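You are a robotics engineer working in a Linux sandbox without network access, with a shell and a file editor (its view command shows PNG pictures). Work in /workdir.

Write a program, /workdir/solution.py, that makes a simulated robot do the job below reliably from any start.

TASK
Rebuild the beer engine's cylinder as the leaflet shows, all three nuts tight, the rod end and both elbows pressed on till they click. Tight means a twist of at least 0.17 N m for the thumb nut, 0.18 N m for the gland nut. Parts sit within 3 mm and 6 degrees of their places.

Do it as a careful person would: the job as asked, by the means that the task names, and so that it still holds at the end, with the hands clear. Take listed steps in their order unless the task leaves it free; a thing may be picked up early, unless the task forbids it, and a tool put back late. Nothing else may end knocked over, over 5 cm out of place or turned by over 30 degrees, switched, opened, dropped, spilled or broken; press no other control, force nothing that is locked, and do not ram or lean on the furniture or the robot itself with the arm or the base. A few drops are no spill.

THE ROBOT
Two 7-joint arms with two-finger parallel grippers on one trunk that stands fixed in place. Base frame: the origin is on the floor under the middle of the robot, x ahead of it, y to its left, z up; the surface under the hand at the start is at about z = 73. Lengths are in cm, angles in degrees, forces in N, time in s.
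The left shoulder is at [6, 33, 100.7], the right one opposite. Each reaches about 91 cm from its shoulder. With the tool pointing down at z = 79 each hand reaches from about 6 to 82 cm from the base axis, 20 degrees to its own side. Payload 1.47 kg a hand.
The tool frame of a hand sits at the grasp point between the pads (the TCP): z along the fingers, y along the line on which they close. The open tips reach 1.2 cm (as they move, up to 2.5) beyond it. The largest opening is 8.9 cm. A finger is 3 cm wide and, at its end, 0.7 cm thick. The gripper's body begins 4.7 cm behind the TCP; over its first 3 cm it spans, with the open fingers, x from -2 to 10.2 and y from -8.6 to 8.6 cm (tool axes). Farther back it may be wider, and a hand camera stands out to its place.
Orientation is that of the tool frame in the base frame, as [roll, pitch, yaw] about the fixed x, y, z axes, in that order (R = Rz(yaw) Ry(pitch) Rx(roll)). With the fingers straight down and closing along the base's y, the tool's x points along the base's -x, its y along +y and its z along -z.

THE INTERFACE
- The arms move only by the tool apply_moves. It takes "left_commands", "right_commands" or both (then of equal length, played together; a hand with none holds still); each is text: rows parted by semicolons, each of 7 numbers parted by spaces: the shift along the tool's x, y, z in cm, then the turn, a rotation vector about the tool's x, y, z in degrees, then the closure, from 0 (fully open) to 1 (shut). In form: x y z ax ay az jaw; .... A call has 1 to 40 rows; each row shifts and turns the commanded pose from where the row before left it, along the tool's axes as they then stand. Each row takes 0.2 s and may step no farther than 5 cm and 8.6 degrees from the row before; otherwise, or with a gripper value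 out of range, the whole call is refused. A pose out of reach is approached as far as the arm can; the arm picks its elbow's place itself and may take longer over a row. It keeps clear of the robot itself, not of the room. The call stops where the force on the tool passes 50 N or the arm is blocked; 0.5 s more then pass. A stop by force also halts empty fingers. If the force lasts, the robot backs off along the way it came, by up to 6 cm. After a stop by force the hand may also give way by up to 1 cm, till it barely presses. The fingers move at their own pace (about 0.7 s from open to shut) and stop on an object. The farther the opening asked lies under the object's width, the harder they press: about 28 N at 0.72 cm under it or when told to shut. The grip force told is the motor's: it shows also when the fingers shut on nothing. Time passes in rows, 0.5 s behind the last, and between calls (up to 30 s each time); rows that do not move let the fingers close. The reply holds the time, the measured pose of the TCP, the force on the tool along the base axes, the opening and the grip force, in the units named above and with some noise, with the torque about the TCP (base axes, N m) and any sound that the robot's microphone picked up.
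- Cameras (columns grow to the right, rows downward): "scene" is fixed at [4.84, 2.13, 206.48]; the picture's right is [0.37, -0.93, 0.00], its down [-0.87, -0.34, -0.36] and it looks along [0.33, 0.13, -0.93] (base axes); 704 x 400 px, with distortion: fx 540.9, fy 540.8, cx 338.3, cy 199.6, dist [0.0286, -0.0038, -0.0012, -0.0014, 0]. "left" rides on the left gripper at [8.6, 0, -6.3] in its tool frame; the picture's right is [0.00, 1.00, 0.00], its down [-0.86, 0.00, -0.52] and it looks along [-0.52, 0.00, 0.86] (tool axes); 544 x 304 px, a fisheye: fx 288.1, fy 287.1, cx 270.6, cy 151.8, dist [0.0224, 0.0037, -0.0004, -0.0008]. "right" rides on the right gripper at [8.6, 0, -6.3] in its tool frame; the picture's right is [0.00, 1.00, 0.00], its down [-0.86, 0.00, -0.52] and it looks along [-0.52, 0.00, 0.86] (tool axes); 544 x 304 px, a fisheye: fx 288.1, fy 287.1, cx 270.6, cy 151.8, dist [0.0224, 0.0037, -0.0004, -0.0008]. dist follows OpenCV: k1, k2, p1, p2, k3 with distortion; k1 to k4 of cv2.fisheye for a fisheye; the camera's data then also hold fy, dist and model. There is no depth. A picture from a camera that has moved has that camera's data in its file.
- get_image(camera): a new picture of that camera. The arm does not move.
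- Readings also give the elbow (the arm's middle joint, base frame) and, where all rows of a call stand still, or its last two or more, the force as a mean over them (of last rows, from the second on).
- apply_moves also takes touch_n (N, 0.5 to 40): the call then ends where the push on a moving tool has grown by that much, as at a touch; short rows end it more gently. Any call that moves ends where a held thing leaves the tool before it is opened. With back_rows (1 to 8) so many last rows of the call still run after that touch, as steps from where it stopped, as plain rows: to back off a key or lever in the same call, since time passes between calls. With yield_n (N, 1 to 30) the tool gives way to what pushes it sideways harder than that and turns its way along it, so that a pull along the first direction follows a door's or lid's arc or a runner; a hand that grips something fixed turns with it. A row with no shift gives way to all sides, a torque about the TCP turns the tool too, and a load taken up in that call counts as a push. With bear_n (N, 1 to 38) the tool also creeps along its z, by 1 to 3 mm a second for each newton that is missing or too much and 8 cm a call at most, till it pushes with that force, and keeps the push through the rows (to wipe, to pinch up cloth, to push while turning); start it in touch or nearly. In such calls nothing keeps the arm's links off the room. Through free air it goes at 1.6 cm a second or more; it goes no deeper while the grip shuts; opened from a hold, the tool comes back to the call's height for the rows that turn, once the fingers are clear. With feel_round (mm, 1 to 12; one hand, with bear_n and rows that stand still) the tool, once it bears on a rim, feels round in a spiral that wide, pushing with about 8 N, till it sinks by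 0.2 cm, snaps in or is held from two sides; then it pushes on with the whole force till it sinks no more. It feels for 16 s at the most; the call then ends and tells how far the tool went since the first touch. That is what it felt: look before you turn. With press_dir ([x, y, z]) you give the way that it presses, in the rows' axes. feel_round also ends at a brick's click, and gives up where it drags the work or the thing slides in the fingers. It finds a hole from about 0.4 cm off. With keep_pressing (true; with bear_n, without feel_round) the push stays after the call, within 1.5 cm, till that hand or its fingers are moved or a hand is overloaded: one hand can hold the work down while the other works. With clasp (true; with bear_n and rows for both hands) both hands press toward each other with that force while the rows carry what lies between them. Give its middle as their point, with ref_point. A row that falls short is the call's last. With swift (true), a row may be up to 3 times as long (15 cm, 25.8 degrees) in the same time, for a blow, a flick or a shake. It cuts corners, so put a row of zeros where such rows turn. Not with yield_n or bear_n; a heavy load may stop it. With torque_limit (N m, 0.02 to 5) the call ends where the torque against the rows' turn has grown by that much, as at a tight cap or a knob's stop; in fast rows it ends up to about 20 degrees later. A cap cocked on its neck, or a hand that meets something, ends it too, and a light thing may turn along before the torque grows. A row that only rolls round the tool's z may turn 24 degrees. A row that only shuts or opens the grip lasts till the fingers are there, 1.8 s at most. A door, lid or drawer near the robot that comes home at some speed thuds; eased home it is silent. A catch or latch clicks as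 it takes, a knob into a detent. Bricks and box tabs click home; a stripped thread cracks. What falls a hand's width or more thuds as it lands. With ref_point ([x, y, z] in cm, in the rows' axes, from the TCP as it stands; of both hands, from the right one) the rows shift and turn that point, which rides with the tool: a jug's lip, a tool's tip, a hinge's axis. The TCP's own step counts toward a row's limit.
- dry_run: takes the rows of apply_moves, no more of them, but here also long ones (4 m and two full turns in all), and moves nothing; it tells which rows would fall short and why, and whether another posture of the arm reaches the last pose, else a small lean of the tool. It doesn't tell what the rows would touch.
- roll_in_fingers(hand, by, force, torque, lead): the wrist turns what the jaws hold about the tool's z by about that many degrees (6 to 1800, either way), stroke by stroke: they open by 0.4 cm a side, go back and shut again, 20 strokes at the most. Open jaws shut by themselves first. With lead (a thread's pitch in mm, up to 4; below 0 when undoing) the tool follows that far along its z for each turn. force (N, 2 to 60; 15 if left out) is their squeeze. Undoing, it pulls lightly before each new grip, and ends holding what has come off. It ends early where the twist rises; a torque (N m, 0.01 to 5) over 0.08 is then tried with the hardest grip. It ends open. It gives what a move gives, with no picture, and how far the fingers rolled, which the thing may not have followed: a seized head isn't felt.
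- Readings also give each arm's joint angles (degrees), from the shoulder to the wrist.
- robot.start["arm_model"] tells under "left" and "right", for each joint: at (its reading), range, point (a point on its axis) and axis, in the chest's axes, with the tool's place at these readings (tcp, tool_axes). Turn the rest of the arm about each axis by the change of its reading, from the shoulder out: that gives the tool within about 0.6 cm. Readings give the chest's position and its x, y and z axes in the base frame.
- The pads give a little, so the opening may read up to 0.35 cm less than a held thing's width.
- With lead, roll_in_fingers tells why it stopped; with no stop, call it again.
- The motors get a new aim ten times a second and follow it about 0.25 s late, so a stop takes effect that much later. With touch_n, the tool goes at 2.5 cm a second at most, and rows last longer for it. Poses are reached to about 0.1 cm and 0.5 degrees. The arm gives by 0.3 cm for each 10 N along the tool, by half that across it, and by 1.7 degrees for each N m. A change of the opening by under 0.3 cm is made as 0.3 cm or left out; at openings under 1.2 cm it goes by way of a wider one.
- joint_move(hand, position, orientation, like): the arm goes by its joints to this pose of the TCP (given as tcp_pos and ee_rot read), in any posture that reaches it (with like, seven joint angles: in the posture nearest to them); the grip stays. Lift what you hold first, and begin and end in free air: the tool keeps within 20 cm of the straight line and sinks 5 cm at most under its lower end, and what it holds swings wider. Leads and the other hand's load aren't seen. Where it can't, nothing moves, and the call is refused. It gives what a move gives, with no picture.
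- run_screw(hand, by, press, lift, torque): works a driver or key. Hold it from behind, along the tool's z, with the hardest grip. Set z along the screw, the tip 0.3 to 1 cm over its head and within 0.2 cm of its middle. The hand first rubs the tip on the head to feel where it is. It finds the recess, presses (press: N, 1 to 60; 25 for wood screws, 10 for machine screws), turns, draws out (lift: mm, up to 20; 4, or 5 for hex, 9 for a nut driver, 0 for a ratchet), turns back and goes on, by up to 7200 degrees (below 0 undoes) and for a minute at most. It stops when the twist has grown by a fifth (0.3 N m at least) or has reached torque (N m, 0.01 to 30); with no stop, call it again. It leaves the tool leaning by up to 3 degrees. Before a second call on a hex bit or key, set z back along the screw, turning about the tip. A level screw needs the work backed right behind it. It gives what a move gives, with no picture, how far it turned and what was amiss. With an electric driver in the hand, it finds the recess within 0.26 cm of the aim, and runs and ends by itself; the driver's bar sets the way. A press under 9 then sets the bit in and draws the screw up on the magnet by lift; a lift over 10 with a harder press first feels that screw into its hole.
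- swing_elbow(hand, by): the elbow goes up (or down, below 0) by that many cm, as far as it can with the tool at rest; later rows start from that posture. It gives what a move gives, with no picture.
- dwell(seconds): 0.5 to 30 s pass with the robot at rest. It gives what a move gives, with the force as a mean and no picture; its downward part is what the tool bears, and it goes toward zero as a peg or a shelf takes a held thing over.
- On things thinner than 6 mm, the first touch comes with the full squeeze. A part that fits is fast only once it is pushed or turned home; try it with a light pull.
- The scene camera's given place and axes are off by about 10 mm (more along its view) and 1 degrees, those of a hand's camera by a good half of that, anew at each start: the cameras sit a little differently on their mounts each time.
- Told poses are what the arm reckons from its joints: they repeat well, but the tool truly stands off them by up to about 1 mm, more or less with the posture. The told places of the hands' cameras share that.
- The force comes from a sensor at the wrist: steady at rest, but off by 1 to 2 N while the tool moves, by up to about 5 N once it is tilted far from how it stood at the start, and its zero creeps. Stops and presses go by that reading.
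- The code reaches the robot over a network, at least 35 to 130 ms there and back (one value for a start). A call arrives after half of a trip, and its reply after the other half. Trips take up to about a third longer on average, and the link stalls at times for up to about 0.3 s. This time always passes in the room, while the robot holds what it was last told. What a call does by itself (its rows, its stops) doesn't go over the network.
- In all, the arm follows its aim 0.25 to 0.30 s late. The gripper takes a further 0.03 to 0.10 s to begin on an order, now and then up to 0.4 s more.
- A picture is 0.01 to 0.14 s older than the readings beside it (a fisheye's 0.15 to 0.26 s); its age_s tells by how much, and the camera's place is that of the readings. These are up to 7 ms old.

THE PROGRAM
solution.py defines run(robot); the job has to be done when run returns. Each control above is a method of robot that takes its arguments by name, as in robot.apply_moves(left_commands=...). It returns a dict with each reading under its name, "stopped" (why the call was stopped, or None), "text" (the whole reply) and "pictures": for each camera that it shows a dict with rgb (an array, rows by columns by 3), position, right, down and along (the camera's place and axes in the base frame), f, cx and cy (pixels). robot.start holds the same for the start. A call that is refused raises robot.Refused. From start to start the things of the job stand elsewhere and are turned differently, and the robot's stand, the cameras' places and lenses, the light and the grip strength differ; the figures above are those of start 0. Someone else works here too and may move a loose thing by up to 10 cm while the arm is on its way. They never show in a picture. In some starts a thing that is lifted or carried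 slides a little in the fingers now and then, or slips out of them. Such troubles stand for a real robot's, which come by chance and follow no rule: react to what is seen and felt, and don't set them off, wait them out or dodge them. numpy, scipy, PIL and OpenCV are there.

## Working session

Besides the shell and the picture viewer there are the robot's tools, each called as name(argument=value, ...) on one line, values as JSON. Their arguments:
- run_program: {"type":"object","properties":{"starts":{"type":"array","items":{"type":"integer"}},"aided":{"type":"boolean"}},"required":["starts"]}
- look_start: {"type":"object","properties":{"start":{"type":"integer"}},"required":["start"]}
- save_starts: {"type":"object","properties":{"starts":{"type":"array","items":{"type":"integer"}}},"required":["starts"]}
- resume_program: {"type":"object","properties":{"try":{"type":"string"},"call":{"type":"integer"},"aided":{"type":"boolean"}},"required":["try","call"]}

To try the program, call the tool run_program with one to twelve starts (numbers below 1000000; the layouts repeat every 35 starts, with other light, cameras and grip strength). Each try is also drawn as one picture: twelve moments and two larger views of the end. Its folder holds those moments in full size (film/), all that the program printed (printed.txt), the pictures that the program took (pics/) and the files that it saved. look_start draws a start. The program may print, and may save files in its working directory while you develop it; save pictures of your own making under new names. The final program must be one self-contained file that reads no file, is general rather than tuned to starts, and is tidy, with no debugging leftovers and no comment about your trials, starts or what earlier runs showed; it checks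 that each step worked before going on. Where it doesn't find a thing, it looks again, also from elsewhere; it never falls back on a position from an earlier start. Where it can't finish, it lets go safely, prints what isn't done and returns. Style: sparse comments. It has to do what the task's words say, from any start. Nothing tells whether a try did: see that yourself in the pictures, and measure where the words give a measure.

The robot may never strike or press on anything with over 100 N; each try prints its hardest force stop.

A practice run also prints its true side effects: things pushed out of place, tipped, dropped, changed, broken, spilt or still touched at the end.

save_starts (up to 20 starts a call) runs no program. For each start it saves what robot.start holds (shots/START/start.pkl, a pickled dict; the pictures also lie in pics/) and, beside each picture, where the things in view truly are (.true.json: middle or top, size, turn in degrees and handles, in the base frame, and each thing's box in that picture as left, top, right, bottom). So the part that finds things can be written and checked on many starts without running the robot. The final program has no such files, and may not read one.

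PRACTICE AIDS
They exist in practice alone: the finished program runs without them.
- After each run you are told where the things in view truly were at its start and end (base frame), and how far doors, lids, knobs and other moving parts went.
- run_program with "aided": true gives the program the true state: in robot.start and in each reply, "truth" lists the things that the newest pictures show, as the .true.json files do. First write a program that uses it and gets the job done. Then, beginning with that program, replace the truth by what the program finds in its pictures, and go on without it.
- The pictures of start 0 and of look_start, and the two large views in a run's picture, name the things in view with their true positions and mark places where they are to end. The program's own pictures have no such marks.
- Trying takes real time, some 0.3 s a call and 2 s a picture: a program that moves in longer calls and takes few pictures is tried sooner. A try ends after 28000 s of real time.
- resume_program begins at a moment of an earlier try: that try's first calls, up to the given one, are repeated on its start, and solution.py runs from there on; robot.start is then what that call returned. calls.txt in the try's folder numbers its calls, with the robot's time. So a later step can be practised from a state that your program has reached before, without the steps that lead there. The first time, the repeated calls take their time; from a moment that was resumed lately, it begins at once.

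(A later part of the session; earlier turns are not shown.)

run_program(starts=[1015,1016,1017,1027,1030,1035,1037,1038,1040,1042,1043,1044], aided=true)

```text
start 1015: the program ran to its end; ended at 1502 s after 795 calls; force stops 0; side effects: none; picture: runs/035_start1015/film.png
truly, at the start (base frame, cm): inlet valve middle [47.2, 40.0, 74.4], turned -147.0 degrees; barrel seal middle [41.7, 14.6, 73.3], turned 73.0 degrees; barrel seal middle [57.6, 29.6, 73.3], turned -148.0 degrees; cylinder barrel middle [51.0, 47.3, 78.9], turned 37.0 degrees; piston middle [47.3, 28.6, 83.5], turned -165.0 degrees; piston flap middle [65.4, 31.6, 73.4], turned -110.0 degrees; top end middle [64.4, -8.3, 75.2], turned -97.0 degrees; rod seal middle [41.6, 36.3, 73.5], turned -23.0 degrees; thumb nut middle [52.0, -2.4, 73.9], turned -12.0 degrees; thumb nut middle [67.3, 16.7, 73.9], turned -175.0 degrees; gland nut middle [39.5, -9.5, 74.0], turned -113.0 degrees; rod end middle [42.1, 7.8, 73.9], turned 0.0 degrees; inlet elbow middle [40.5, -18.8, 73.7], turned -121.0 degrees; outlet elbow middle [31.6, 30.3, 73.7], turned 5.0 degrees
truly, at the end (base frame, cm): barrel seal middle [55.8, 12.1, 76.5], turned 163.0 degrees; cylinder barrel middle [55.8, 12.0, 82.1], turned -41.0 degrees; piston middle [55.9, 12.0, 86.7], turned 165.0 degrees; top end middle [54.4, 12.0, 90.3], turned -90.0 degrees; rod seal middle [55.9, 12.0, 92.5], turned -51.0 degrees; thumb nut middle [55.8, 7.0, 90.4], turned 27.0 degrees; thumb nut middle [55.8, 17.0, 90.4], turned -161.0 degrees; gland nut middle [55.9, 12.0, 92.4], turned -163.0 degrees; rod end middle [55.9, 12.0, 97.8], turned -45.0 degrees; inlet elbow middle [49.2, 12.0, 76.8], turned -88.0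 degrees; outlet elbow middle [50.5, 12.0, 90.1], turned -88.0 degrees; blue stopper middle [46.3, -58.5, 76.4], turned 90.0 degrees; red stopper middle [46.3, -64.5, 76.4], turned 90.0 degrees; red decanter middle [55.3, -61.0, 79.7], turned 90.0 degrees
all done
real 2489 cpu 127

start 1016: the program ran to its end; ended at 1481 s after 839 calls; force stops 0; side effects: none; picture: runs/035_start1016/film.png
truly, at the start (base frame, cm): inlet valve middle [44.7, 12.3, 74.4], turned -113.0 degrees; barrel seal middle [39.6, 33.7, 73.3], turned -111.0 degrees; barrel seal middle [44.5, 46.1, 73.3], turned -141.0 degrees; cylinder barrel middle [73.3, 16.9, 78.9], turned 74.0 degrees; piston middle [60.2, 34.0, 83.5], turned -117.0 degrees; piston flap middle [54.7, 48.2, 73.4], turned 40.0 degrees; top end middle [71.4, -4.7, 75.2], turned -89.0 degrees; rod seal middle [54.8, 40.1, 73.5], turned -126.0 degrees; thumb nut middle [53.8, 1.5, 73.9], turned 150.0 degrees; thumb nut middle [76.6, 10.4, 73.9], turned -164.0 degrees; gland nut middle [60.6, 0.8, 74.0], turned 48.0 degrees; rod end middle [46.1, 24.4, 73.9], turned 153.0 degrees; inlet elbow middle [57.9, -6.4, 73.7], turned 34.0 degrees; outlet elbow middle [44.8, 41.3, 73.7], turned 155.0 degrees
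truly, at the end (base frame, cm): barrel seal middle [60.8, 17.0, 76.5], turned 142.0 degrees; cylinder barrel middle [60.8, 17.1, 82.1], turned 13.0 degrees; piston middle [60.8, 17.0, 86.7], turned -133.0 degrees; piston flap middle [60.8, 17.0, 79.4], turned 69.0 degrees; top end middle [59.4, 17.0, 90.3], turned -90.0 degrees; thumb nut middle [60.8, 22.0, 90.4], turned -156.0 degrees; thumb nut middle [60.8, 12.0, 90.4], turned -150.0 degrees; gland nut middle [60.9, 17.0, 92.4], turned 53.0 degrees; rod end middle [60.8, 17.0, 97.8], turned 165.0 degrees; inlet elbow middle [54.3, 17.0, 76.8], turned -88.0 degrees; outlet elbow middle [55.5, 17.0, 90.1], turned -89.0 degrees; blue stopper middle [51.3, -53.5, 76.4], turned 90.0 degrees; red stopper middle [51.3, -59.5, 76.4], turned 90.0 degrees
all done
real 2445 cpu 113

start 1017: the program ran to its end; ended at 1256 s after 720 calls; force stops 0; side effects: none; picture: runs/035_start1017/film.png
truly, at the start (base frame, cm): inlet valve middle [55.7, -53.2, 74.4], turned -31.0 degrees; barrel seal middle [68.4, -28.6, 73.3], turned -131.0 degrees; barrel seal middle [83.9, -29.0, 73.3], turned 157.0 degrees; cylinder barrel middle [67.7, -2.0, 78.9], turned 38.0 degrees; piston middle [58.6, -14.7, 83.5], turned -4.0 degrees; piston flap middle [66.1, -51.8, 73.4], turned 79.0 degrees; top end middle [39.6, -52.5, 75.2], turned -137.0 degrees; rod seal middle [60.5, -25.8, 73.5], turned 96.0 degrees; thumb nut middle [64.6, -58.1, 73.9], turned -115.0 degrees; thumb nut middle [34.0, -45.0, 73.9], turned -118.0 degrees; gland nut middle [55.7, -23.1, 74.0], turned -48.0 degrees; rod end middle [55.0, -61.4, 73.9], turned -92.0 degrees; inlet elbow middle [38.6, -36.8, 73.7], turned 166.0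 degrees; outlet elbow middle [23.2, -45.6, 73.7], turned 4.0 degrees
truly, at the end (base frame, cm): inlet valve middle [58.5, -41.6, 76.3], turned 14.0 degrees; barrel seal middle [58.6, -41.6, 76.5], turned -87.0 degrees; barrel seal middle [58.7, -41.7, 87.7], turned 92.0 degrees; cylinder barrel middle [58.6, -41.7, 82.1], turned 23.0 degrees; piston middle [58.6, -41.7, 86.7], turned -40.0 degrees; piston flap middle [58.6, -41.6, 79.4], turned -6.0 degrees; top end middle [57.5, -40.6, 90.3], turned -135.0 degrees; rod seal middle [58.6, -41.7, 92.5], turned 71.0 degrees; thumb nut middle [62.1, -38.1, 90.4], turned 39.0 degrees; thumb nut middle [55.0, -45.1, 90.4], turned -72.0 degrees; gland nut middle [58.6, -41.7, 92.4], turned -85.0 degrees; rod end middle [58.6, -41.6, 97.8], turned -90.0 degrees; inlet elbow middle [53.9, -37.0, 76.8], turned -134.0 degrees; outlet elbow middle [54.8, -37.9, 90.1], turned -135.0 degrees
all done
real 2137 cpu 87

start 1027: the program ran to its end; ended at 1433 s after 789 calls; force stops 0; side effects: none; picture: runs/035_start1027/film.png
truly, at the start (base frame, cm): inlet valve middle [47.4, -33.5, 74.4], turned -79.0 degrees; barrel seal middle [61.2, -21.0, 73.3], turned 103.0 degrees; barrel seal middle [77.2, -17.4, 73.3], turned 4.0 degrees; cylinder barrel middle [65.2, -50.2, 78.9], turned -36.0 degrees; piston middle [81.7, -25.4, 83.5], turned -140.0 degrees; piston flap middle [76.6, -35.3, 73.4], turned -43.0 degrees; top end middle [45.9, -57.2, 75.2], turned 145.0 degrees; rod seal middle [74.7, -43.1, 73.5], turned 151.0 degrees; thumb nut middle [33.2, -51.1, 73.9], turned -110.0 degrees; thumb nut middle [55.7, -62.2, 73.9], turned -143.0 degrees; gland nut middle [36.7, -42.3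, 74.0], turned -18.0 degrees; rod end middle [44.4, -39.5, 73.9], turned 39.0 degrees; inlet elbow middle [69.5, -6.5, 73.7], turned -39.0 degrees; outlet elbow middle [25.8, -44.7, 73.7], turned 50.0 degrees
truly, at the end (base frame, cm): inlet valve middle [58.6, -41.6, 76.3], turned -33.0 degrees; barrel seal middle [58.6, -41.5, 76.5], turned 132.0 degrees; barrel seal middle [58.6, -41.6, 87.7], turned 95.0 degrees; cylinder barrel middle [58.6, -41.6, 82.1], turned -6.0 degrees; piston middle [58.6, -41.6, 86.7], turned -157.0 degrees; piston flap middle [58.6, -41.6, 79.4], turned -19.0 degrees; top end middle [57.5, -40.6, 90.3], turned -135.0 degrees; rod seal middle [58.6, -41.7, 92.5], turned -152.0 degrees; thumb nut middle [55.0, -45.1, 90.3], turned 146.0 degrees; thumb nut middle [62.1, -38.1, 90.4], turned -2.0 degrees; gland nut middle [58.6, -41.7, 92.4], turned -30.0 degrees; rod end middle [58.5, -41.6, 97.8], turned -90.0 degrees; inlet elbow middle [53.9, -37.0, 76.8], turned -135.0 degrees; outlet elbow middle [54.8, -37.9, 90.0], turned -135.0 degrees
top_end: the top end has left the fingers
all done
real 2396 cpu 96

start 1030: the program ran to its end; ended at 1485 s after 815 calls; force stops 0; side effects: none; picture: runs/035_start1030/film.png
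truly, at the start (base frame, cm): inlet valve middle [60.3, 0.3, 74.4], turned 89.0 degrees; barrel seal middle [59.0, 29.1, 73.3], turned 139.0 degrees; barrel seal middle [42.3, 29.0, 73.3], turned -151.0 degrees; cylinder barrel middle [59.8, 38.1, 78.9], turned 86.0 degrees; piston middle [47.8, 39.9, 83.5], turned -175.0 degrees; piston flap middle [70.4, 4.5, 73.4], turned 114.0 degrees; top end middle [68.6, -10.5, 75.2], turned -13.0 degrees; rod seal middle [73.8, 14.9, 73.5], turned 18.0 degrees; thumb nut middle [44.0, -4.4, 73.9], turned 35.0 degrees; thumb nut middle [39.8, -9.9, 73.9], turned -18.0 degrees; gland nut middle [53.4, -1.5, 74.0], turned -79.0 degrees; rod end middle [48.7, 10.5, 73.9], turned -130.0 degrees; inlet elbow middle [41.5, 32.6, 74.0], turned 77.0 degrees; outlet elbow middle [35.3, 18.5, 73.7], turned -178.0 degrees
truly, at the end (base frame, cm): barrel seal middle [60.8, 12.0, 76.5], turned 50.0 degrees; cylinder barrel middle [60.8, 12.1, 82.1], turned 25.0 degrees; piston middle [60.8, 12.0, 86.7], turned 155.0 degrees; piston flap middle [60.8, 12.0, 79.4], turned 146.0 degrees; top end middle [59.4, 12.0, 90.3], turned -90.0 degrees; thumb nut middle [60.8, 17.0, 90.4], turned 73.0 degrees; thumb nut middle [60.8, 7.0, 90.4], turned -80.0 degrees; gland nut middle [60.9, 12.0, 92.4], turned -49.0 degrees; rod end middle [60.8, 12.0, 97.8], turned -135.0 degrees; inlet elbow middle [54.2, 12.0, 76.8], turned -89.0 degrees; outlet elbow middle [55.5, 12.0, 90.1], turned -89.0 degrees; blue stopper middle [51.3, -58.5, 76.4], turned 90.0 degrees; red stopper middle [51.3, -64.5, 76.4], turned 90.0 degrees
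all done
real 2398 cpu 167

start 1035: the program ran to its end; ended at 1821 s after 1047 calls; force stops 0; side effects: none; picture: runs/035_start1035/film.png
truly, at the start (base frame, cm): inlet valve middle [60.1, 2.2, 74.4], turned 162.0 degrees; barrel seal middle [52.2, 23.2, 73.3], turned -105.0 degrees; barrel seal middle [37.2, -2.4, 73.3], turned -53.0 degrees; cylinder barrel middle [36.4, 22.1, 78.9], turned -111.0 degrees; piston middle [62.0, 15.5, 83.5], turned 143.0 degrees; piston flap middle [41.9, 6.9, 73.4], turned 1.0 degrees; top end middle [55.0, -27.8, 75.2], turned -93.0 degrees; rod seal middle [37.7, 34.1, 73.5], turned -61.0 degrees; thumb nut middle [48.5, 5.3, 73.9], turned -38.0 degrees; thumb nut middle [61.6, -7.0, 73.9], turned 96.0 degrees; gland nut middle [31.2, -23.5, 74.0], turned -116.0 degrees; rod end middle [40.7, -20.8, 73.9], turned 51.0 degrees; inlet elbow middle [29.8, 22.2, 73.7], turned 96.0 degrees; outlet elbow middle [36.1, 8.9, 73.7], turned -36.0 degrees
truly, at the end (base frame, cm): barrel seal middle [50.7, -8.0, 87.7], turned 77.0 degrees; barrel seal middle [50.8, -8.0, 76.5], turned -128.0 degrees; cylinder barrel middle [50.7, -8.0, 82.1], turned -112.0 degrees; piston middle [50.8, -8.1, 86.7], turned 112.0 degrees; piston flap middle [50.8, -8.0, 79.4], turned -16.0 degrees; top end middle [49.4, -8.0, 90.3], turned -90.0 degrees; thumb nut middle [50.8, -13.0, 90.4], turned -125.0 degrees; thumb nut middle [50.8, -3.0, 90.4], turned -127.0 degrees; gland nut middle [50.9, -8.1, 92.4], turned -113.0 degrees; rod end middle [50.8, -8.0, 97.8], turned -135.0 degrees; inlet elbow middle [44.3, -8.0, 76.8], turned -89.0 degrees; outlet elbow middle [45.5, -8.0, 90.1], turned -90.0 degrees
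all done
real 3486 cpu 149

start 1037: the program ran to its end; ended at 1552 s after 847 calls; force stops 0; side effects: none; picture: runs/035_start1037/film.png
truly, at the start (base frame, cm): inlet valve middle [65.7, 20.6, 74.4], turned -34.0 degrees; barrel seal middle [35.0, 25.2, 73.3], turned 5.0 degrees; barrel seal middle [44.2, 21.5, 73.3], turned -48.0 degrees; cylinder barrel middle [48.0, 30.3, 78.9], turned -2.0 degrees; piston middle [56.6, 30.0, 83.5], turned -157.0 degrees; piston flap middle [66.2, 2.0, 73.4], turned 83.0 degrees; top end middle [57.7, -10.8, 75.2], turned -138.0 degrees; rod seal middle [61.8, 28.8, 73.5], turned -6.0 degrees; thumb nut middle [59.2, 21.8, 73.9], turned -163.0 degrees; thumb nut middle [40.1, 2.3, 73.9], turned 106.0 degrees; gland nut middle [44.4, -7.3, 74.0], turned 78.0 degrees; rod end middle [32.4, -15.7, 73.9], turned 175.0 degrees; inlet elbow middle [54.2, 24.2, 73.7], turned 98.0 degrees; outlet elbow middle [50.1, 11.6, 74.3], turned -58.0 degrees
truly, at the end (base frame, cm): barrel seal middle [55.8, 7.0, 87.7], turned 115.0 degrees; barrel seal middle [55.8, 7.0, 76.5], turned -120.0 degrees; cylinder barrel middle [55.8, 7.0, 82.1], turned -92.0 degrees; piston middle [55.8, 7.0, 86.7], turned 172.0 degrees; piston flap middle [55.8, 7.0, 79.4], turned 86.0 degrees; top end middle [54.4, 7.0, 90.3], turned -90.0 degrees; thumb nut middle [55.8, 2.0, 90.4], turned 93.0 degrees; thumb nut middle [55.8, 12.0, 90.4], turned 112.0 degrees; gland nut middle [55.9, 7.0, 92.4], turned 97.0 degrees; rod end middle [55.8, 7.0, 97.8], turned -150.0 degrees; inlet elbow middle [49.3, 7.0, 76.8], turned -89.0 degrees; outlet elbow middle [50.5, 7.0, 90.1], turned -92.0 degrees; blue stopper middle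 [46.3, -63.5, 76.4], turned 90.0 degrees
all done
real 2470 cpu 148

start 1038: the program ran to its end; ended at 1926 s after 990 calls; force stops 1, the hardest at 69 N; side effects: none; picture: runs/035_start1038/film.png
truly, at the start (base frame, cm): inlet valve middle [33.5, 37.5, 74.4], turned -50.0 degrees; barrel seal middle [44.0, 12.0, 73.3], turned 52.0 degrees; barrel seal middle [47.5, 47.8, 73.3], turned -109.0 degrees; cylinder barrel middle [32.6, 46.3, 78.9], turned 16.0 degrees; piston middle [55.9, 28.8, 83.5], turned 57.0 degrees; piston flap middle [45.6, 32.4, 73.4], turned 66.0 degrees; top end middle [49.5, -9.5, 75.2], turned -96.0 degrees; rod seal middle [65.9, 22.2, 73.5], turned -168.0 degrees; thumb nut middle [40.8, 2.0, 73.9], turned -130.0 degrees; thumb nut middle [69.7, 4.9, 73.9], turned 94.0 degrees; gland nut middle [44.0, 23.4, 74.0], turned 31.0 degrees; rod end middle [67.7, 12.8, 73.9], turned -25.0 degrees; inlet elbow middle [51.4, 48.2, 74.1], turned 48.0 degrees; outlet elbow middle [37.5, 30.9, 73.7], turned 44.0 degrees
truly, at the end (base frame, cm): barrel seal middle [55.7, 12.0, 76.5], turned -8.0 degrees; cylinder barrel middle [55.7, 12.1, 82.1], turned -105.0 degrees; piston middle [55.8, 12.1, 86.7], turned 27.0 degrees; top end middle [54.4, 12.0, 90.3], turned -90.0 degrees; thumb nut middle [55.8, 7.0, 90.4], turned 148.0 degrees; thumb nut middle [55.8, 17.0, 90.4], turned 38.0 degrees; gland nut middle [55.9, 12.0, 92.4], turned 172.0 degrees; rod end middle [55.8, 12.1, 97.9], turned 164.0 degrees; inlet elbow middle [49.3, 12.0, 76.8], turned -89.0 degrees; outlet elbow middle [50.5, 12.0, 90.1], turned -88.0 degrees; blue stopper middle [46.3, -58.5, 76.4], turned 90.0 degrees; red stopper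 middle [46.3, -64.5, 76.4], turned 90.0 degrees; red decanter middle [55.3, -61.0, 79.7], turned 90.0 degrees
gland_nut: the gland nut has left the fingers
rod_end: the rod end has left the fingers
rod_end: the rod end has left the fingers
all done
real 2935 cpu 237

start 1040: the program ran to its end; ended at 1589 s after 832 calls; force stops 0; side effects: none; picture: runs/035_start1040/film.png
truly, at the start (base frame, cm): inlet valve middle [50.0, 17.3, 74.4], turned -37.0 degrees; barrel seal middle [45.2, 34.6, 73.3], turned -158.0 degrees; barrel seal middle [47.9, 25.8, 73.3], turned -88.0 degrees; cylinder barrel middle [68.5, -5.7, 78.9], turned 171.0 degrees; piston middle [64.6, 29.6, 83.5], turned 116.0 degrees; piston flap middle [41.6, 13.7, 73.4], turned -95.0 degrees; top end middle [64.6, -21.9, 75.2], turned 22.0 degrees; rod seal middle [44.6, 8.4, 73.5], turned 117.0 degrees; thumb nut middle [51.2, -10.8, 73.9], turned 58.0 degrees; thumb nut middle [36.4, -16.9, 73.9], turned -118.0 degrees; gland nut middle [42.0, -16.3, 74.0], turned 172.0 degrees; rod end middle [59.9, -11.8, 73.9], turned -167.0 degrees; inlet elbow middle [67.0, 1.5, 73.7], turned -98.0 degrees; outlet elbow middle [60.6, 14.0, 73.7], turned -62.0 degrees
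truly, at the end (base frame, cm): barrel seal middle [55.7, 2.1, 87.7], turned -168.0 degrees; barrel seal middle [55.8, 2.0, 76.6], turned -148.0 degrees; cylinder barrel middle [55.7, 2.0, 82.1], turned -159.0 degrees; piston middle [55.8, 2.0, 86.7], turned 86.0 degrees; piston flap middle [55.9, 2.0, 79.4], turned -96.0 degrees; top end middle [54.4, 2.0, 90.3], turned -90.0 degrees; thumb nut middle [55.8, 7.0, 90.4], turned 160.0 degrees; thumb nut middle [55.8, -3.0, 90.4], turned -80.0 degrees; gland nut middle [55.9, 2.0, 92.4], turned 168.0 degrees; rod end middle [55.8, 2.0, 97.8], turned -165.0 degrees; inlet elbow middle [49.2, 2.0, 76.8], turned -89.0 degrees; outlet elbow middle [50.5, 2.0, 90.1], turned -90.0 degrees; blue stopper middle [46.3, -68.5, 76.4], turned 90.0 degrees
all done
real 2546 cpu 180

start 1042: the program ran to its end; ended at 3549 s after 1415 calls; force stops 0; side effects: none; picture: runs/035_start1042/film.png
truly, at the start (base frame, cm): inlet valve middle [44.7, -15.6, 74.4], turned 30.0 degrees; barrel seal middle [66.7, 22.4, 73.3], turned 95.0 degrees; barrel seal middle [43.2, 29.7, 73.3], turned 156.0 degrees; cylinder barrel middle [54.8, 26.1, 78.9], turned -136.0 degrees; piston middle [59.9, 34.1, 83.5], turned 176.0 degrees; piston flap middle [46.9, 13.6, 73.4], turned 23.0 degrees; top end middle [55.5, -8.8, 75.2], turned -152.0 degrees; rod seal middle [46.0, 3.3, 73.5], turned -88.0 degrees; thumb nut middle [61.1, -23.1, 73.9], turned -26.0 degrees; thumb nut middle [55.8, -20.1, 73.9], turned -144.0 degrees; gland nut middle [72.1, -10.1, 74.0], turned 179.0 degrees; rod end middle [49.9, 5.6, 73.9], turned 121.0 degrees; inlet elbow middle [37.4, -12.4, 73.7], turned 11.0 degrees; outlet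 elbow middle [37.9, 31.1, 74.6], turned -164.0 degrees
truly, at the end (base frame, cm): barrel seal middle [60.8, 7.1, 76.5], turned -26.0 degrees; cylinder barrel middle [60.8, 7.1, 82.1], turned 164.0 degrees; piston middle [60.8, 7.1, 86.7], turned 146.0 degrees; top end middle [59.4, 7.1, 90.3], turned -90.0 degrees; rod seal middle [60.9, 7.1, 92.5], turned 43.0 degrees; thumb nut middle [60.8, 2.0, 90.4], turned 23.0 degrees; thumb nut middle [60.8, 12.0, 90.4], turned -69.0 degrees; gland nut middle [60.9, 7.0, 92.4], turned -173.0 degrees; rod end middle [49.9, 5.6, 73.9], turned 121.0 degrees; inlet elbow middle [54.2, 7.0, 76.8], turned -88.0 degrees; outlet elbow middle [62.8, -13.0, 74.6], turned -163.0 degrees; blue stopper middle [51.3, -63.5, 76.4], turned 90.0 degrees
outlet_elbow: the outlet elbow gets no nearer to its seat
outlet_elbow: the outlet elbow gets no nearer to its seat
outlet_elbow: the outlet elbow gets no nearer to its seat
outlet_elbow: the outlet elbow gets no nearer to its seat
outlet_elbow: the outlet elbow gets no nearer to its seat
outlet_elbow: the outlet elbow gets no nearer to its seat
NOT DONE outlet_elbow
real 5062 cpu 1598

start 1043: the program ran to its end; ended at 740 s after 352 calls; force stops 1, the hardest at 62 N; side effects: none; picture: runs/035_start1043/film.png
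truly, at the start (base frame, cm): inlet valve middle [41.0, -10.8, 74.4], turned 13.0 degrees; barrel seal middle [44.9, 29.6, 73.3], turned -80.0 degrees; barrel seal middle [54.4, 29.6, 73.3], turned 76.0 degrees; cylinder barrel middle [48.4, 49.2, 78.9], turned 104.0 degrees; piston middle [71.0, 17.0, 83.5], turned -65.0 degrees; piston flap middle [66.8, 24.4, 73.4], turned -164.0 degrees; top end middle [60.4, -12.3, 75.2], turned -144.0 degrees; rod seal middle [46.6, 9.9, 73.5], turned 67.0 degrees; thumb nut middle [52.7, 19.9, 73.9], turned -99.0 degrees; thumb nut middle [46.5, -3.5, 73.9], turned 84.0 degrees; gland nut middle [36.5, 17.2, 74.0], turned -22.0 degrees; rod end middle [44.1, -16.5, 73.9], turned -154.0 degrees; inlet elbow middle [38.0, 24.2, 73.7], turned 37.0 degrees; outlet elbow middle [50.7, 1.3, 73.7], turned -67.0 degrees
truly, at the end (base frame, cm): barrel seal middle [61.8, 7.8, 87.6], turned -117.0 degrees; barrel seal middle [60.7, 7.1, 76.5], turned -15.0 degrees; cylinder barrel middle [60.7, 7.1, 82.1], turned 31.0 degrees; piston middle [60.7, 7.0, 86.7], turned -81.0 degrees; piston flap middle [60.7, 6.9, 79.4], turned -143.0 degrees; top end middle [60.4, -12.3, 75.2], turned -144.0 degrees; rod seal middle [46.6, 9.9, 73.5], turned 67.0 degrees; thumb nut middle [52.7, 19.9, 73.9], turned -99.0 degrees; thumb nut middle [46.5, -3.5, 73.9], turned 84.0 degrees; gland nut middle [36.5, 17.2, 74.0], turned -22.0 degrees; rod end middle [44.1, -16.5, 73.9], turned -154.0 degrees; inlet elbow middle [38.0, 24.2, 73.7], turned 37.0 degrees; outlet elbow middle [50.7, 1.3, 73.7], turned -67.0 degrees; blue stopper middle [51.3, -63.5, 76.4], turned 90.0 degrees
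upper_seal: the barrel seal does not sit right
upper_seal: no grip for the barrel seal
upper_seal: the left hand was stopped on its way: stopped in row 5 (left hand): the force on the tool passed its limit at 62 N (the readings are from after the stop); the commanded pose is now the measured one
upper_seal: the barrel seal has left the fingers
upper_seal: the barrel seal has left the fingers
upper_seal: the barrel seal has left the fingers
NOT DONE upper_seal
real 999 cpu 180

start 1044: the program ran to its end; ended at 1807 s after 947 calls; force stops 0; side effects: none; picture: runs/035_start1044/film.png
truly, at the start (base frame, cm): inlet valve middle [56.5, 19.2, 74.4], turned -108.0 degrees; barrel seal middle [48.0, 9.0, 73.3], turned -176.0 degrees; barrel seal middle [55.1, 28.7, 73.3], turned 116.0 degrees; cylinder barrel middle [69.8, 25.5, 78.9], turned 154.0 degrees; piston middle [70.5, 16.4, 83.5], turned 47.0 degrees; piston flap middle [65.4, 35.7, 73.4], turned -154.0 degrees; top end middle [69.3, -19.0, 75.2], turned -176.0 degrees; rod seal middle [73.2, 9.3, 73.5], turned 95.0 degrees; thumb nut middle [46.2, -8.4, 73.9], turned -93.0 degrees; thumb nut middle [72.7, -10.6, 73.9], turned -58.0 degrees; gland nut middle [74.2, -0.2, 74.0], turned -155.0 degrees; rod end middle [45.9, -2.7, 73.9], turned 1.0 degrees; inlet elbow middle [57.6, -25.5, 73.7], turned -125.0 degrees; outlet elbow middle [46.7, 24.3, 73.7], turned -176.0 degrees
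truly, at the end (base frame, cm): barrel seal middle [60.8, 2.0, 76.5], turned -117.0 degrees; barrel seal middle [60.8, 2.1, 87.7], turned 174.0 degrees; cylinder barrel middle [60.8, 2.0, 82.1], turned 123.0 degrees; piston middle [60.8, 2.0, 86.7], turned 33.0 degrees; piston flap middle [60.8, 2.1, 79.4], turned -113.0 degrees; top end middle [59.4, 2.0, 90.3], turned -90.0 degrees; thumb nut middle [60.8, 7.0, 90.4], turned -16.0 degrees; thumb nut middle [60.8, -3.0, 90.4], turned -49.0 degrees; gland nut middle [60.9, 2.0, 92.4], turned 155.0 degrees; rod end middle [60.8, 2.0, 97.8], turned 106.0 degrees; inlet elbow middle [54.2, 2.0, 76.8], turned -88.0 degrees; outlet elbow middle [55.5, 2.0, 90.1], turned -90.0 degrees
second_nut: the thumb nut has left the fingers
all done
real 2716 cpu 163
```

```bash
cd /workdir && cat dev/n.sh && W=150 dev/n.sh 1042 "# outlet" "# rod_end" | head -50; cat src/i_plan.py
```

```text
#!/bin/bash
# n.sh start from to
d=$(ls -d /workdir/runs/*_start$1 2>/dev/null | tail -1); [ -d /workdir/runs/$1 ] && d=/workdir/runs/$1
grep -v "  fit" $d/notes.txt | grep -v "TORQUE\|~ stopped in row [0-9]*: TOUCH\|== state" | sed 's/; the commanded pose is now the measured one//; s/array(//g; s/  */ /g' | cut -c1-${W:-170} | sed -n "/$2/,/${3:-zzzz}/p"
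[718] # outlet_elbow
[718] aside outlet elbow None (-22.9,24.1,-0.2-3.4 y-164 t90)
[718] move outlet elbow right p90 w3.3 s3.8 via [-10.6 -18.5 0.9]
[726] close True 3.29 27.0 err [-0.01 -0. 0.01] tilt 90/90
[729] hold err [-0.11 -0.02 -0.16] tilt 91/90
[731] hold err [-0.06 -0.03 -0.16] tilt 91/90
[736] lower 0.25 [ 0.12 -0.13 0.41] err [-0.06 -0.09 -0.21] tilt 90/90
[738] aside outlet elbow None (-10.0,-20.1,-0.2-3.4 y-164 t90)
[738] move outlet elbow right p90 w3.3 s3.8 via [ 1.4 -18.5 0.9]
[746] close True 3.33 22.8 err [-0.06 0.02 0.01] tilt 90/90
[749] hold err [-0.07 -0.05 -0.01] tilt 89/90
[752] lower 0.04 [-0.35 -0.31 2.33] err [-0.03 0.02 -0.01] tilt 89/90
[754] aside outlet elbow None (1.9,-20.2,-0.2-3.4 y-165 t90)
[754] move outlet elbow right p90 w3.3 s3.8 via [ -8.6 -18.5 0.9]
[762] close True 3.29 27.3 err [ 0.02 0.02 -0. ] tilt 90/91
[765] hold err [-0.03 -0.01 0.03] tilt 90/90
[769] lower 0.02 [ 0.06 -0.14 0.38] err [-0.07 -0.06 0.01] tilt 90/90
[771] aside outlet elbow None (-8.0,-20.1,-0.2-3.4 y-164 t90)
[771] move outlet elbow right p90 w3.3 s3.8 via [-20.6 -18.5 0.9]
[779] close True 3.33 22.8 err [-0.03 -0.02 0.01] tilt 90/89
[782] hold err [-0. -0.05 -0. ] tilt 90/90
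[785] lower 0.02 [-0.06 -0.02 -0.07] err [-0.03 -0.02 0.02] tilt 91/90
[787] aside outlet elbow None (-20.0,-20.0,-0.2-3.4 y-166 t90)
[787] move outlet elbow right p90 w3.3 s3.8 via [-10.6 -18.5 0.9]
[795] close True 3.29 27.0 err [-0. -0.04 0.01] tilt 90/89
[798] hold err [ 0.02 -0.03 -0.02] tilt 90/90
[803] lower 0.02 [-0.43 0.13 2.47] err [0.05 0.02 0.02] tilt 90/90
[805] aside outlet elbow None (-10.0,-20.1,-0.2-3.4 y-164 t90)
[805] move outlet elbow right p90 w3.3 s3.8 via [ 1.4 -18.5 0.9]
[813] close True 3.29 22.5 err [-0.01 0.04 0.01] tilt 90/89
[816] hold err [-0.03 -0.01 -0.05] tilt 90/90
[819] lower 0.03 [0.69 0.16 1.77] err [ 0.01 -0.02 -0. ] tilt 90/90
[821] aside outlet elbow None (2.0,-20.1,-0.2-3.4 y-165 t90)
[821] move outlet elbow right p90 w3.3 s3.8 via [ -8.6 -18.5 0.9]
[829] close True 3.33 22.2 err [ 0.04 -0.03 0.01] tilt 90/90
[832] hold err [0. 0.04 0.07] tilt 90/90
[835] lower 0.05 [ 0.15 -0.07 0.07] err [ 0.05 0.01 -0.01] tilt 90/90
[837] trouble the outlet elbow gets no nearer to its seat
[837] !! outlet_elbow: the outlet elbow gets no nearer to its seat
[837] aside outlet elbow None (-8.0,-20.1,-0.2-3.4 y-164 t90)
[837] move outlet elbow right p90 w3.3 s3.8 via [-20.7 -18.5 0.9]
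[845] close True 3.29 27.3 err [-0.01 0.02 -0.01] tilt 90/89
[848] hold err [-0.05 0.02 -0.03] tilt 90/90
[851] lower 0.03 [0.17 0.21 0.16] err [-0.03 -0.05 0. ] tilt 90/90
[853] aside outlet elbow None (-20.1,-20.0,-0.2-3.4 y-165 t90)
[853] move outlet elbow right p90 w3.3 s3.8 via [-10.7 -18.5 0.9]
[861] close True 3.29 23.0 err [ 0.02 0. -0. ] tilt 90/89
[864] hold err [-0. -0.04 -0.01] tilt 90/90
[869] lower 0.05 [-1.03 -0.57 2.31] err [-0.04 -0. -0.01] tilt 90/90
[871] aside outlet elbow None (-10.0,-20.1,-0.2-3.4 y-164 t90)


# ---------------------------------------------------------------- choosing hand, grip and way

BARRED = -99.0
DROPS = {"thumb nut": (0, 0.6), "gland nut": (0, 0.6), "rod seal": (0.6, 1.3), "inlet valve": (0.3,)}


def alike(poses, T):
    return (abs(poses - T)[..., :3, :] @ (1, 1, 1, 0.15)).sum(-1) < 1.2


class Planner(Cell):
    def rate(self, hand, ways, opening, balls):
        """Scores ways (lists of tool poses) by the arm's ease and by the room round the hand."""
        ways = np.array(ways)
        scores = np.full(len(ways), BARRED)
        tips = ways[..., 2, 3] + ways[..., 2, 2] * tip_reach(opening)
        lowest = (tips - 1.5 * abs(ways[..., 2, 0]) - opening / 2 * abs(ways[..., 2, 1])).min(1)
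        near = balls[(np.linalg.norm(balls[:, :2] - ways[0, 0, :2, 3], axis=1) < 28) | (balls[:, 2] > BENCH + 8)]
        near = np.vstack([near, hand.other.column()])
        fair = (lowest > BENCH - 0.1) & (ways[:, 0, 2, 2] < 0.1)
        for T in hand.missed:
            fair &= ~alike(ways, T).any(1)
        tried = np.flatnonzero(fair)
        tried = tried[hand.clearance(ways[tried, 0], opening, near) > 0.08]
        if not len(tried):
            return scores
        q, short = hand.chain.solve(ways[tried].reshape(-1, 4, 4))
        eases = hand.chain.ease(q, short).reshape(len(tried), -1).min(1)
        for i, ease, postures in zip(tried, eases, q.reshape(len(tried), -1, 7)):
            if ease > 0 and np.ptp(postures[:, 6]) < 200:
                room = hand.clearance(ways[i], opening, near, postures).min()
                if room > 0.08:
                    scores[i] = min(ease, 1) + 1.2 * min(room, 0.8) + 0.1 * min(room, 2) - abs(postures[0, 6]) / 1000
        return scores - 2 * hand.glare

    def approaches(self, hand, part, tools, opening):
        """Scores tool poses at a part; one that has been tried in vain counts for less."""
        ways = [[T, T @ shift(z=-2), T @ shift(z=-4.5), T @ shift(z=-HOVER), above(T, 3)] for T in tools]
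        scores = self.rate(hand, ways, opening, self.balls([part]))
        return scores - 0.6 * sum(alike(np.array(tools), T) for T in part.tries)

    def takes(self, hand, part, grip, poses):
        """For each pose of the part, the score of taking it with this grip and the tool's best pose."""
        tools = np.array([part.variants(pose) for pose in poses]) @ grip.pose
        scores = self.approaches(hand, part, tools.reshape(-1, 4, 4), grip.gap).reshape(len(poses), -1)
        return scores.max(1), tools[np.arange(len(poses)), scores.argmax(1)]

    def seats(self, hand, part, grip, seat):
        """The score of seating the part with this grip, and the best of the seat's poses."""
        if not seat.allows(grip):
            return BARRED, None
        options = [(T, worth) for pose, worth in zip(seat.poses, seat.worth) if worth > BARRED / 2
                   for T in part.variants(pose)]
        heights = np.linspace(seat.release, seat.rise + 1, 2 + int((seat.rise - seat.release) / 2.5))
        ways = []
        for T, _ in options:
            T = hand.base @ T
            way = [above(T @ spin(z=roll) @ grip.pose, seat.release) for roll in seat.rolls]
            ways.append(way + [above(T @ grip.pose, z) for z in heights] + [way[0] @ shift(z=-HOVER)])
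        scores = self.rate(hand, ways, grip.slack, self.balls([part])) + [worth for _, worth in options]
        return scores.max(), options[scores.argmax()][0]

    def choose(self, part, seat, more=()):
        """The best single move that brings the part to the seat."""
        best = None
        for grip in sorted([*grips(part), *more], key=lambda g: g.cost):
            if best is not None and best.score > 4.3 + seat.worth.max() - grip.cost:
                break
            for hand in self.workers if seat.allows(grip) else ():
                taking, take = self.takes(hand, part, grip, [part.pose])
                if taking[0] > BARRED / 2:
                    seating, end = self.seats(hand, part, grip, seat)
                    score = taking[0] + seating - grip.cost
                    if score > (BARRED / 2 if best is None else best.score):
                        best = Move(score, hand, grip, take[0], seat, end)
        return best

    def ends(self, part, seat, among=None):
        """The hands and grips that can seat the part, with their scores."""
        found = [(hand, grip, self.seats(hand, part, grip, seat)[0] - grip.cost)
                 for grip in (grips(part) if among is None else among) for hand in self.workers]
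        return [f for f in found if f[2] > BARRED / 2]

    def stopover(self, part, seat, ends):
        """The seat, with each of its poses worth what the best move onward from it scores."""
        seat.worth = np.full(len(seat.poses), BARRED)
        for hand, grip, score in ends:
            seat.worth = np.maximum(seat.worth, self.takes(hand, part, grip, [hand.base @ T for T in seat.poses])[0] + score)
        return seat if seat.worth.max() > BARRED / 2 else None

    def holes(self, part):
        """The holes of the wooden block in which a part with a stem can stand to be gripped anew."""
        block = inv(self.base.pose) @ self.block.pose
        if part.name == "inlet valve":
            return Seat([block @ shift(z=BLOCK_TOP - 1.35)], release=1.9, host=self.block)
        poses = [block @ shift(0, y, BLOCK_TOP - STEM) @ spin(z=yaw)
                 for y in ((0,) if part.name == "inlet elbow" else (-6, 6)) for yaw in range(0, 360, 15)]
        return Seat(poses, [STEM], release=0.6, host=self.block)

    def from_edge(self, P):
        """How far inside the bench's edge the points lie."""
        depth = cv2.distanceTransform(np.pad(self.top, 1), cv2.DIST_L2, 3) * self.plan.cell
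        cells = ((P - self.plan.P[0, 0]) @ self.plan.origin[:3, :3]) / self.plan.cell + 1
        return sample(depth, cells[:, None, 1::-1])[:, 0]

    def free_spots(self, part, count=4):
        """Empty places on the bench, in the bottom end's frame, that the arms reach with ease."""
        P = self.plan.P[::10, ::10].reshape(-1, 3) * (1, 1, 0)
        inside, balls = self.from_edge(P), self.balls([part])[::3]
        room = cdist(P[:, :2], balls[:, :2]).min(1) - np.hypot(*part.skin[:, :2].T).max()
        far = np.array([np.linalg.norm(P[:, :2] - h.chain.shoulder[:2], axis=1) for h in self.workers])
        local = carry(inv(self.base.pose), P)
        score = np.minimum(room, 10) + np.minimum(inside, 10) / 2 - abs(far - 50).min(0) / 3 - np.maximum(far - 66, 0).max(0) / 2
        if part.pose is not None:
            score -= np.linalg.norm(P[:, :2] - part.centre[:2], axis=1) / 10
        score[(room < 3.5) | (inside < 3 + np.hypot(*part.skin[:, :2].T).max()) | (local[:, 0] > 12)] = BARRED
        spots = []
        while len(spots) < count and score.max() > BARRED:
            spots.append(shift(*local[score.argmax(), :2]))
            score[np.linalg.norm(P - P[score.argmax()], axis=1) < 12] = BARRED
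        return spots

    @staticmethod
    def bench_seat(poses, drop):
        def allows(grip):
            return any((T @ grip.pose)[2, 2] < -0.3 and grip.low(T) + drop > 0 for T in (poses[0], poses[-1]))

        return Seat(poses, release=drop, allows=allows)

    def stands(self, part, ends):
        """Places where a part can be put down the usual way up so that one of the ends can go on."""
        fallen = abs(part.tilt - between(rests(part)[0][:3, 2], UP)) > 25
        seats = (self.bench_seat([spot @ T for T in rests(part, 30)], drop) for spot in self.free_spots(part)
                 for drop in (DROPS.get(part.name, (0,)) if fallen else (0,)))
        if fallen and part.name == "inlet valve":
            seats = [self.holes(part)]
        return filter(None, (self.stopover(part, seat, ends) for seat in seats))

    def other_grips(self, part):
        """The grips of a lying part that a hand can apply where it lies."""
        ways = lying_grips(part, part.pose, True) if part.tilt > 20 else []
        ways += limb_grips(part) if part.name.endswith("elbow") else []
        return [grip for grip in ways
                if any(self.takes(hand, part, grip, [part.pose])[0][0] > BARRED / 2 for hand in self.workers)]

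    def first_move(self, part, seats):
        more = self.other_grips(part)
        return next(filter(None, (self.choose(part, seat, more) for seat in seats)), None)

    def move_aside(self, part, ends=None):
        if ends is None:
            ends = [(hand, grip, -grip.cost) for grip in grips(part) for hand in self.workers]
        return self.first_move(part, self.stands(part, ends))

    def move_out(self, part):
        """A move that takes a part to an open place just as it lies."""
        balls = part.balls()
        rest = frame(-np.r_[part.centre[:2], (balls[:, 2] - balls[:, 3]).min()]) @ part.pose
        spots = [spot for spot in self.free_spots(part) if apart(self.base.pose @ spot, frame(part.centre)) > 6]
        return self.first_move(part, (self.bench_seat([spot @ spin(z=yaw) @ rest for yaw in range(0, 360, 30)], 0.1) for spot in spots))

    def move_halfway(self, part, ends):
        """A move that lays a fallen part on its side so that the next one can stand it up."""
        for tilt in (tilt for tilt in TUMBLES.get(part.name, ()) if 20 < tilt < 160):
            more, others = self.other_grips(part), self.balls([part])[::3, :3]
            sides = [T for T in rests(part, 30, True) if abs(between(T[:3, 2], UP) - tilt) < 1]
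            ways, onward = sorted(lying_grips(part, sides[0], True), key=lambda g: (g.low(np.eye(4)) < -0.45, g.cost)), []
            for seat in islice(self.stands(part, ends), 2):
                onward += self.ends(part, seat, [g for g in ways if g.pitch < 80 and seat.allows(g)][:20])
            for spot in self.free_spots(part):
                poses = [spot @ T for T in sides if cdist(part.balls(self.base.pose @ spot @ T)[::3, :3], others).min() > 2]
                side = poses and self.stopover(part, self.bench_seat(poses, DROPS.get(part.name, (0,))[-1]), onward)
                move = side and self.choose(part, side, more)
                if move:
                    return move
        return None

    def next_move(self, part, seat):
        """The move to the seat, or else to a place from which the seat can be reached."""
        if part.name.endswith("elbow") and part.pose[2, 2] < 0.9:
            seat = self.stopover(part, self.holes(part), self.ends(part, seat))
        if part.tilt > 120:
            part.flip()
        move = seat and self.choose(part, seat)
        if move or not seat:
            return move
        ends = self.ends(part, seat)
        move = self.move_aside(part, ends)
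        if not move and 60 < part.tilt < 120 and part.flip():
            move = self.move_aside(part, ends)
        return move or self.move_halfway(part, ends) or self.move_out(part)

    def in_the_way(self, part):
        """Whether the part lies on a flat one, or could hardly be taken once the cylinder stands."""
        for flat in self.parts:
            if flat is not part and flat.name in ("barrel seal", "piston flap") and part.centre[2] > flat.centre[2]:
                if cdist(part.balls()[:, :2], flat.pose[None, :2, 3]).min() < flat.solids[0].outline[0, 1] - 0.1:
                    return True
        if part.name in ("inlet valve", "barrel", "piston"):
            return False
        self.tower.pose = self.base.pose
        more = lying_grips(part, part.pose) if abs(part.pose[2, 2]) < 0.6 else []
        handy = any(self.takes(hand, part, grip, [part.pose])[0][0] > 0.9 for grip in grips(part) + more for hand in self.workers)
        self.tower.pose = None
        return not handy
```

```bash
cd /workdir && cat src/h_grips.py
```

```text
# ---------------------------------------------------------------- ways to hold the parts

class Grip:
    """The tool's pose in a part's frame: the pads close on point, with pad = (x, distance from the tips) on it."""

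    def __init__(self, width, point, yaw=0.0, pitch=0.0, pad=(0.0, 0.0), cost=0.0, play=1.1):
        R = (tool_pose((0, 0, 0), yaw) @ spin(y=pitch))[:3, :3]
        self.pose = frame(point - R @ (pad[0], 0, tip_reach(width) - pad[1]), R)
        self.width, self.gap, self.slack = width, width + play, max(width + 0.6, 1.25)
        self.pitch, self.cost, self.grounded = pitch, cost, False

    def low(self, pose):
        """The height of the fingers' lowest corner when the part has this pose."""
        T = pose @ self.pose
        return carry(T, (0, 0, tip_reach(self.width)))[2] - 1.5 * abs(T[2, 0])


def tip_grip(width, low, pitch, yaw=0.0, cost=0.0):
    """A grip of something low, with the fingers' lowest corner at that height."""
    corner = -np.clip(pitch / 15, -1, 1) * (0.9 if abs(pitch) < 55 else 0.6)
    point = (low + (1.5 - abs(corner)) * math.sin(math.radians(abs(pitch)))) * UP
    return Grip(width, point, yaw, pitch, (corner, 0), cost + abs(pitch) / 45 + 0.15 * (pitch < 0))


def wall_grip(side, pitch):
    """A pinch of a barrel seal's wall, one finger inside it; pitched, only the pads' corners reach down."""
    if pitch == 0:
        return Grip(0.95, np.array([0, 2.46 * side, 0.15]))
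    return Grip(0.56, np.array([0, 2.66 * side, 0.12]), 0, pitch, (-1.45, 0), pitch / 45, 1.2)


def lying_grips(part, pose, cramped=False):
    """Grips across and along a part that rests in this pose; cramped adds narrow, shallow and off-centre ones."""
    balls, found, pose = skin(part.solids, 0.15), [], part.variants(pose)[0]
    lying = abs(pose[2, 2]) < 0.6
    for yaw in (0, 180, 90, 270) if lying or not part.round else (0,):
        level = spin(z=-yaw - heading(pose[:3, 2 * lying])) @ frame(R=pose[:3, :3])
        P, r = carry(level, balls[:, :3]), balls[:, 3]
        sides = [side * P[:, 1] + r for side in (1, -1)]
        faces = [P[reach > reach.max() - 0.06] for reach in sides]
        touch = np.mean([face.mean(0) for face in faces], 0)
        long = max(min(np.ptp(face[:, 0]) for face in faces) / 2 - 0.45, 0)
        width, ground = sides[0].max() + sides[1].max(), max((P[:, 2] - r).min(), touch[2] - 1.1)
        slides = (0.9 + long) * np.array([0, 0.5, -0.5, 1, -1])
        ways = [(0.12, 0, 1.1)] + [(lift, slide, 0.55) for lift in (0.12, 0.4, 0.64) for slide in slides if cramped]
        for pitch, (lift, slide, play) in product(LEANS, ways) if width < 7 else ():
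            slope, sense, height = math.tan(math.radians(abs(pitch))), np.sign(pitch), touch[2] - ground - lift
            aside = min(1.5, height * (1 / slope - slope) / 2)
            if slide:
                aside = np.clip(aside + slide, 0.3 - height * slope - long, min(2.6, (height - 0.25) / slope) + long)
            corner = np.array([touch[0] + sense * aside, (sides[0].max() - sides[1].max()) / 2, ground + lift])
            cost = abs(pitch) / 90 + 0.5 * (yaw % 180 > 0) + 1.5 * (lift - 0.12) + abs(slide) / (2 + 2 * long) + 1.1 - play
            grip = Grip(width, corner, 0, pitch, (-1.5 * sense, 0), cost, play)
            bite = min(np.minimum(1.5 - abs(Q[:, 0]), tip_reach(width) - Q[:, 2]).max()
                       for Q in (carry(inv(grip.pose), face) for face in faces))
            grip.pose, grip.cost = inv(level) @ grip.pose, cost + 3 * max(0.4 - bite, 0)
            grip.pitch = between(grip.pose[:3, 2], -UP)
            own = part.balls(inv(grip.pose))
            if bite > 0.2 and height > 0.1 and (body_depth(own[:, :3], width) - own[:, 3]).min() > 0.1:
                found.append(grip)
    return found


def elbow_grips():
    """Lying, an elbow is held between spout and back, clear of its stem; standing, by the sides of its body."""
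    found = []
    for side in (1, -1):
        up = turn((0, 0, 80 * side))[:, 0]
        for pitch in (55, 62, 70, 78, -25, -32, -40, -48):
            corner = 0.755 * side * np.cross(UP, up) - 0.7 * up + (0.72 + 3 * math.sin(math.radians(abs(pitch)))) * UP
            found.append(Grip(3.29, corner, heading(up) + 180 * (pitch < 0), pitch, (1.5 * np.sign(pitch), 0),
                              0.3 * (pitch < 0) + max(pitch - 62, 0) / 30))
            found[-1].grounded = True
        for pitch in (63, 70):
            found.append(tip_grip(3.29, 1.25, pitch, 101 * side, 1.0))
            found[-1].pose[:3, 3] += turn((0, 0, 11 * side)) @ (-0.755, 0, 0)
    standing = (0, 10, -10, 20, -20, 30, -30, -34, -38, -42, 40, 50, 60, 66, 72)
    return found + [tip_grip(1.78, 1.3, pitch, yaw) for yaw in (0, 180) for pitch in standing]


def limb_grips(part):
    """Pinches of a lying elbow's collar, stem or spout, with the pads' corners."""
    body, spout = part.solids
    found, own = [], skin(part.solids, 0.15)
    for limb, z in ((body, 1.65), (body, 1.3), (body, 0.65), (body, 0.3), (spout, 1.4), (spout, 1.8)):
        pose, width = part.pose @ limb.at, 2 * np.interp(z, *limb.outline.T)
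        for yaw, roll, pitch in product((0, 180), (0, 20, -20), (20, -20, 32, -32, 45, -41, 60)) if abs(pose[2, 2]) < 0.7 else ():
            level = spin(x=roll) @ spin(z=-yaw - heading(pose[:3, 2])) @ frame(R=part.pose[:3, :3])
            corner = carry(level @ limb.at, z * UP) - 0.33 * UP
            grip = Grip(width, corner, 0, pitch, (-1.5 * np.sign(pitch), 0), 1 + abs(roll) / 60, 0.7)
            grip.pose = inv(level) @ grip.pose
            grip.pitch = between(grip.pose[:3, 2], -UP)
            if (finger_depth(carry(inv(grip.pose), own[:, :3]), width) - own[:, 3]).min() > -0.03:
                found.append(grip)
    return found


def rod_end_grips(part):
    lying = [grip for grip in lying_grips(part, rests(part)[0]) if grip.width < 2 and grip.pitch < 90]
    for grip in lying:
        grip.cost = abs(grip.pitch - 50) / 60
    return lying + [tip_grip(1.88, 0.25, pitch) for pitch in PITCHES]


PITCHES = (0, 10, -10, 20, -20, 30, 40, 50)
LEANS = (1, 12, -12, 25, -25, 35, -35, -41, 45, 50, 55, 63)
WAISTS = {"inlet valve": (1.42, 1.8), "piston flap": (3.38, 0.12), "thumb nut": (2.43, 0.6),
          "rod seal": (1.76, 0.4), "gland nut": (3.36, 0.8)}
SQUEEZES = {"piston flap": 0.4, "rod seal": 0.45}


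def grips(part):
    name = part.name
    if name in WAISTS:
        return [tip_grip(*WAISTS[name], pitch) for pitch in PITCHES]
    if name == "barrel seal":
        return [wall_grip(side, pitch) for side in (1, -1) for pitch in (0, 30, 40, 50, 58)]
    if name == "barrel":
        return [Grip(5.38, 9.7 * UP, 0, p, (0, 1.3), abs(p) / 60, 1.6) for p in PITCHES + (-30, -40)]
    if name == "piston":
        return [Grip(1.0, z * UP, 0, p, (0, 2), abs(p) / 60 + (z - 16.8) / 2, 2.5)
                for z in (16.8, 19) for p in PITCHES + (-30, -40, 65)]
    if name == "top end":
        return [tip_grip(2.56, 2.6 - min(abs(pitch), 20) / 40, pitch, yaw, 0.4 * abs(math.sin(math.radians(yaw))))
                for yaw in range(0, 360, 30) for pitch in (0, 15, 30, 45)]
    return rod_end_grips(part) if name == "rod end" else elbow_grips()


class Seat:
    """Where a part goes, in the bottom end's frame.

    catches: heights above the seat at which the part meets an edge that it has to pass.
    release, rise: the heights above the seat at which it is let go and from which it is lowered.
    host: the thing that takes it, if not the bottom end. force: how hard it may be pushed past the last edge.
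    aside: how far the topmost edge stands off the seat's axis. rolls: the turns that the part has to make there.
    """

    def __init__(self, poses, catches=(), release=0.0, rise=None, host=None, force=0, aside=None, rolls=(0,), allows=None):
        self.poses, self.catches, self.release, self.host, self.force = poses, catches, release, host, force
        self.aside, self.rolls, self.allows = aside, rolls, allows or (lambda grip: True)
        self.worth = np.zeros(len(poses))
        self.rise = rise or max([release, *catches]) + 0.7
        self.inside = release + 0.3 if release > 5 else max(min(catches, default=9) - 0.25, min(release + 0.2, 0.4))


class Move:
    """A hand, a grip, the tool's pose for taking a part, and the part's pose on its seat."""

    def __init__(self, score, hand, grip, take, seat, end):
        self.score, self.hand, self.grip, self.take, self.seat, self.end = score, hand, grip, take, seat, end
```

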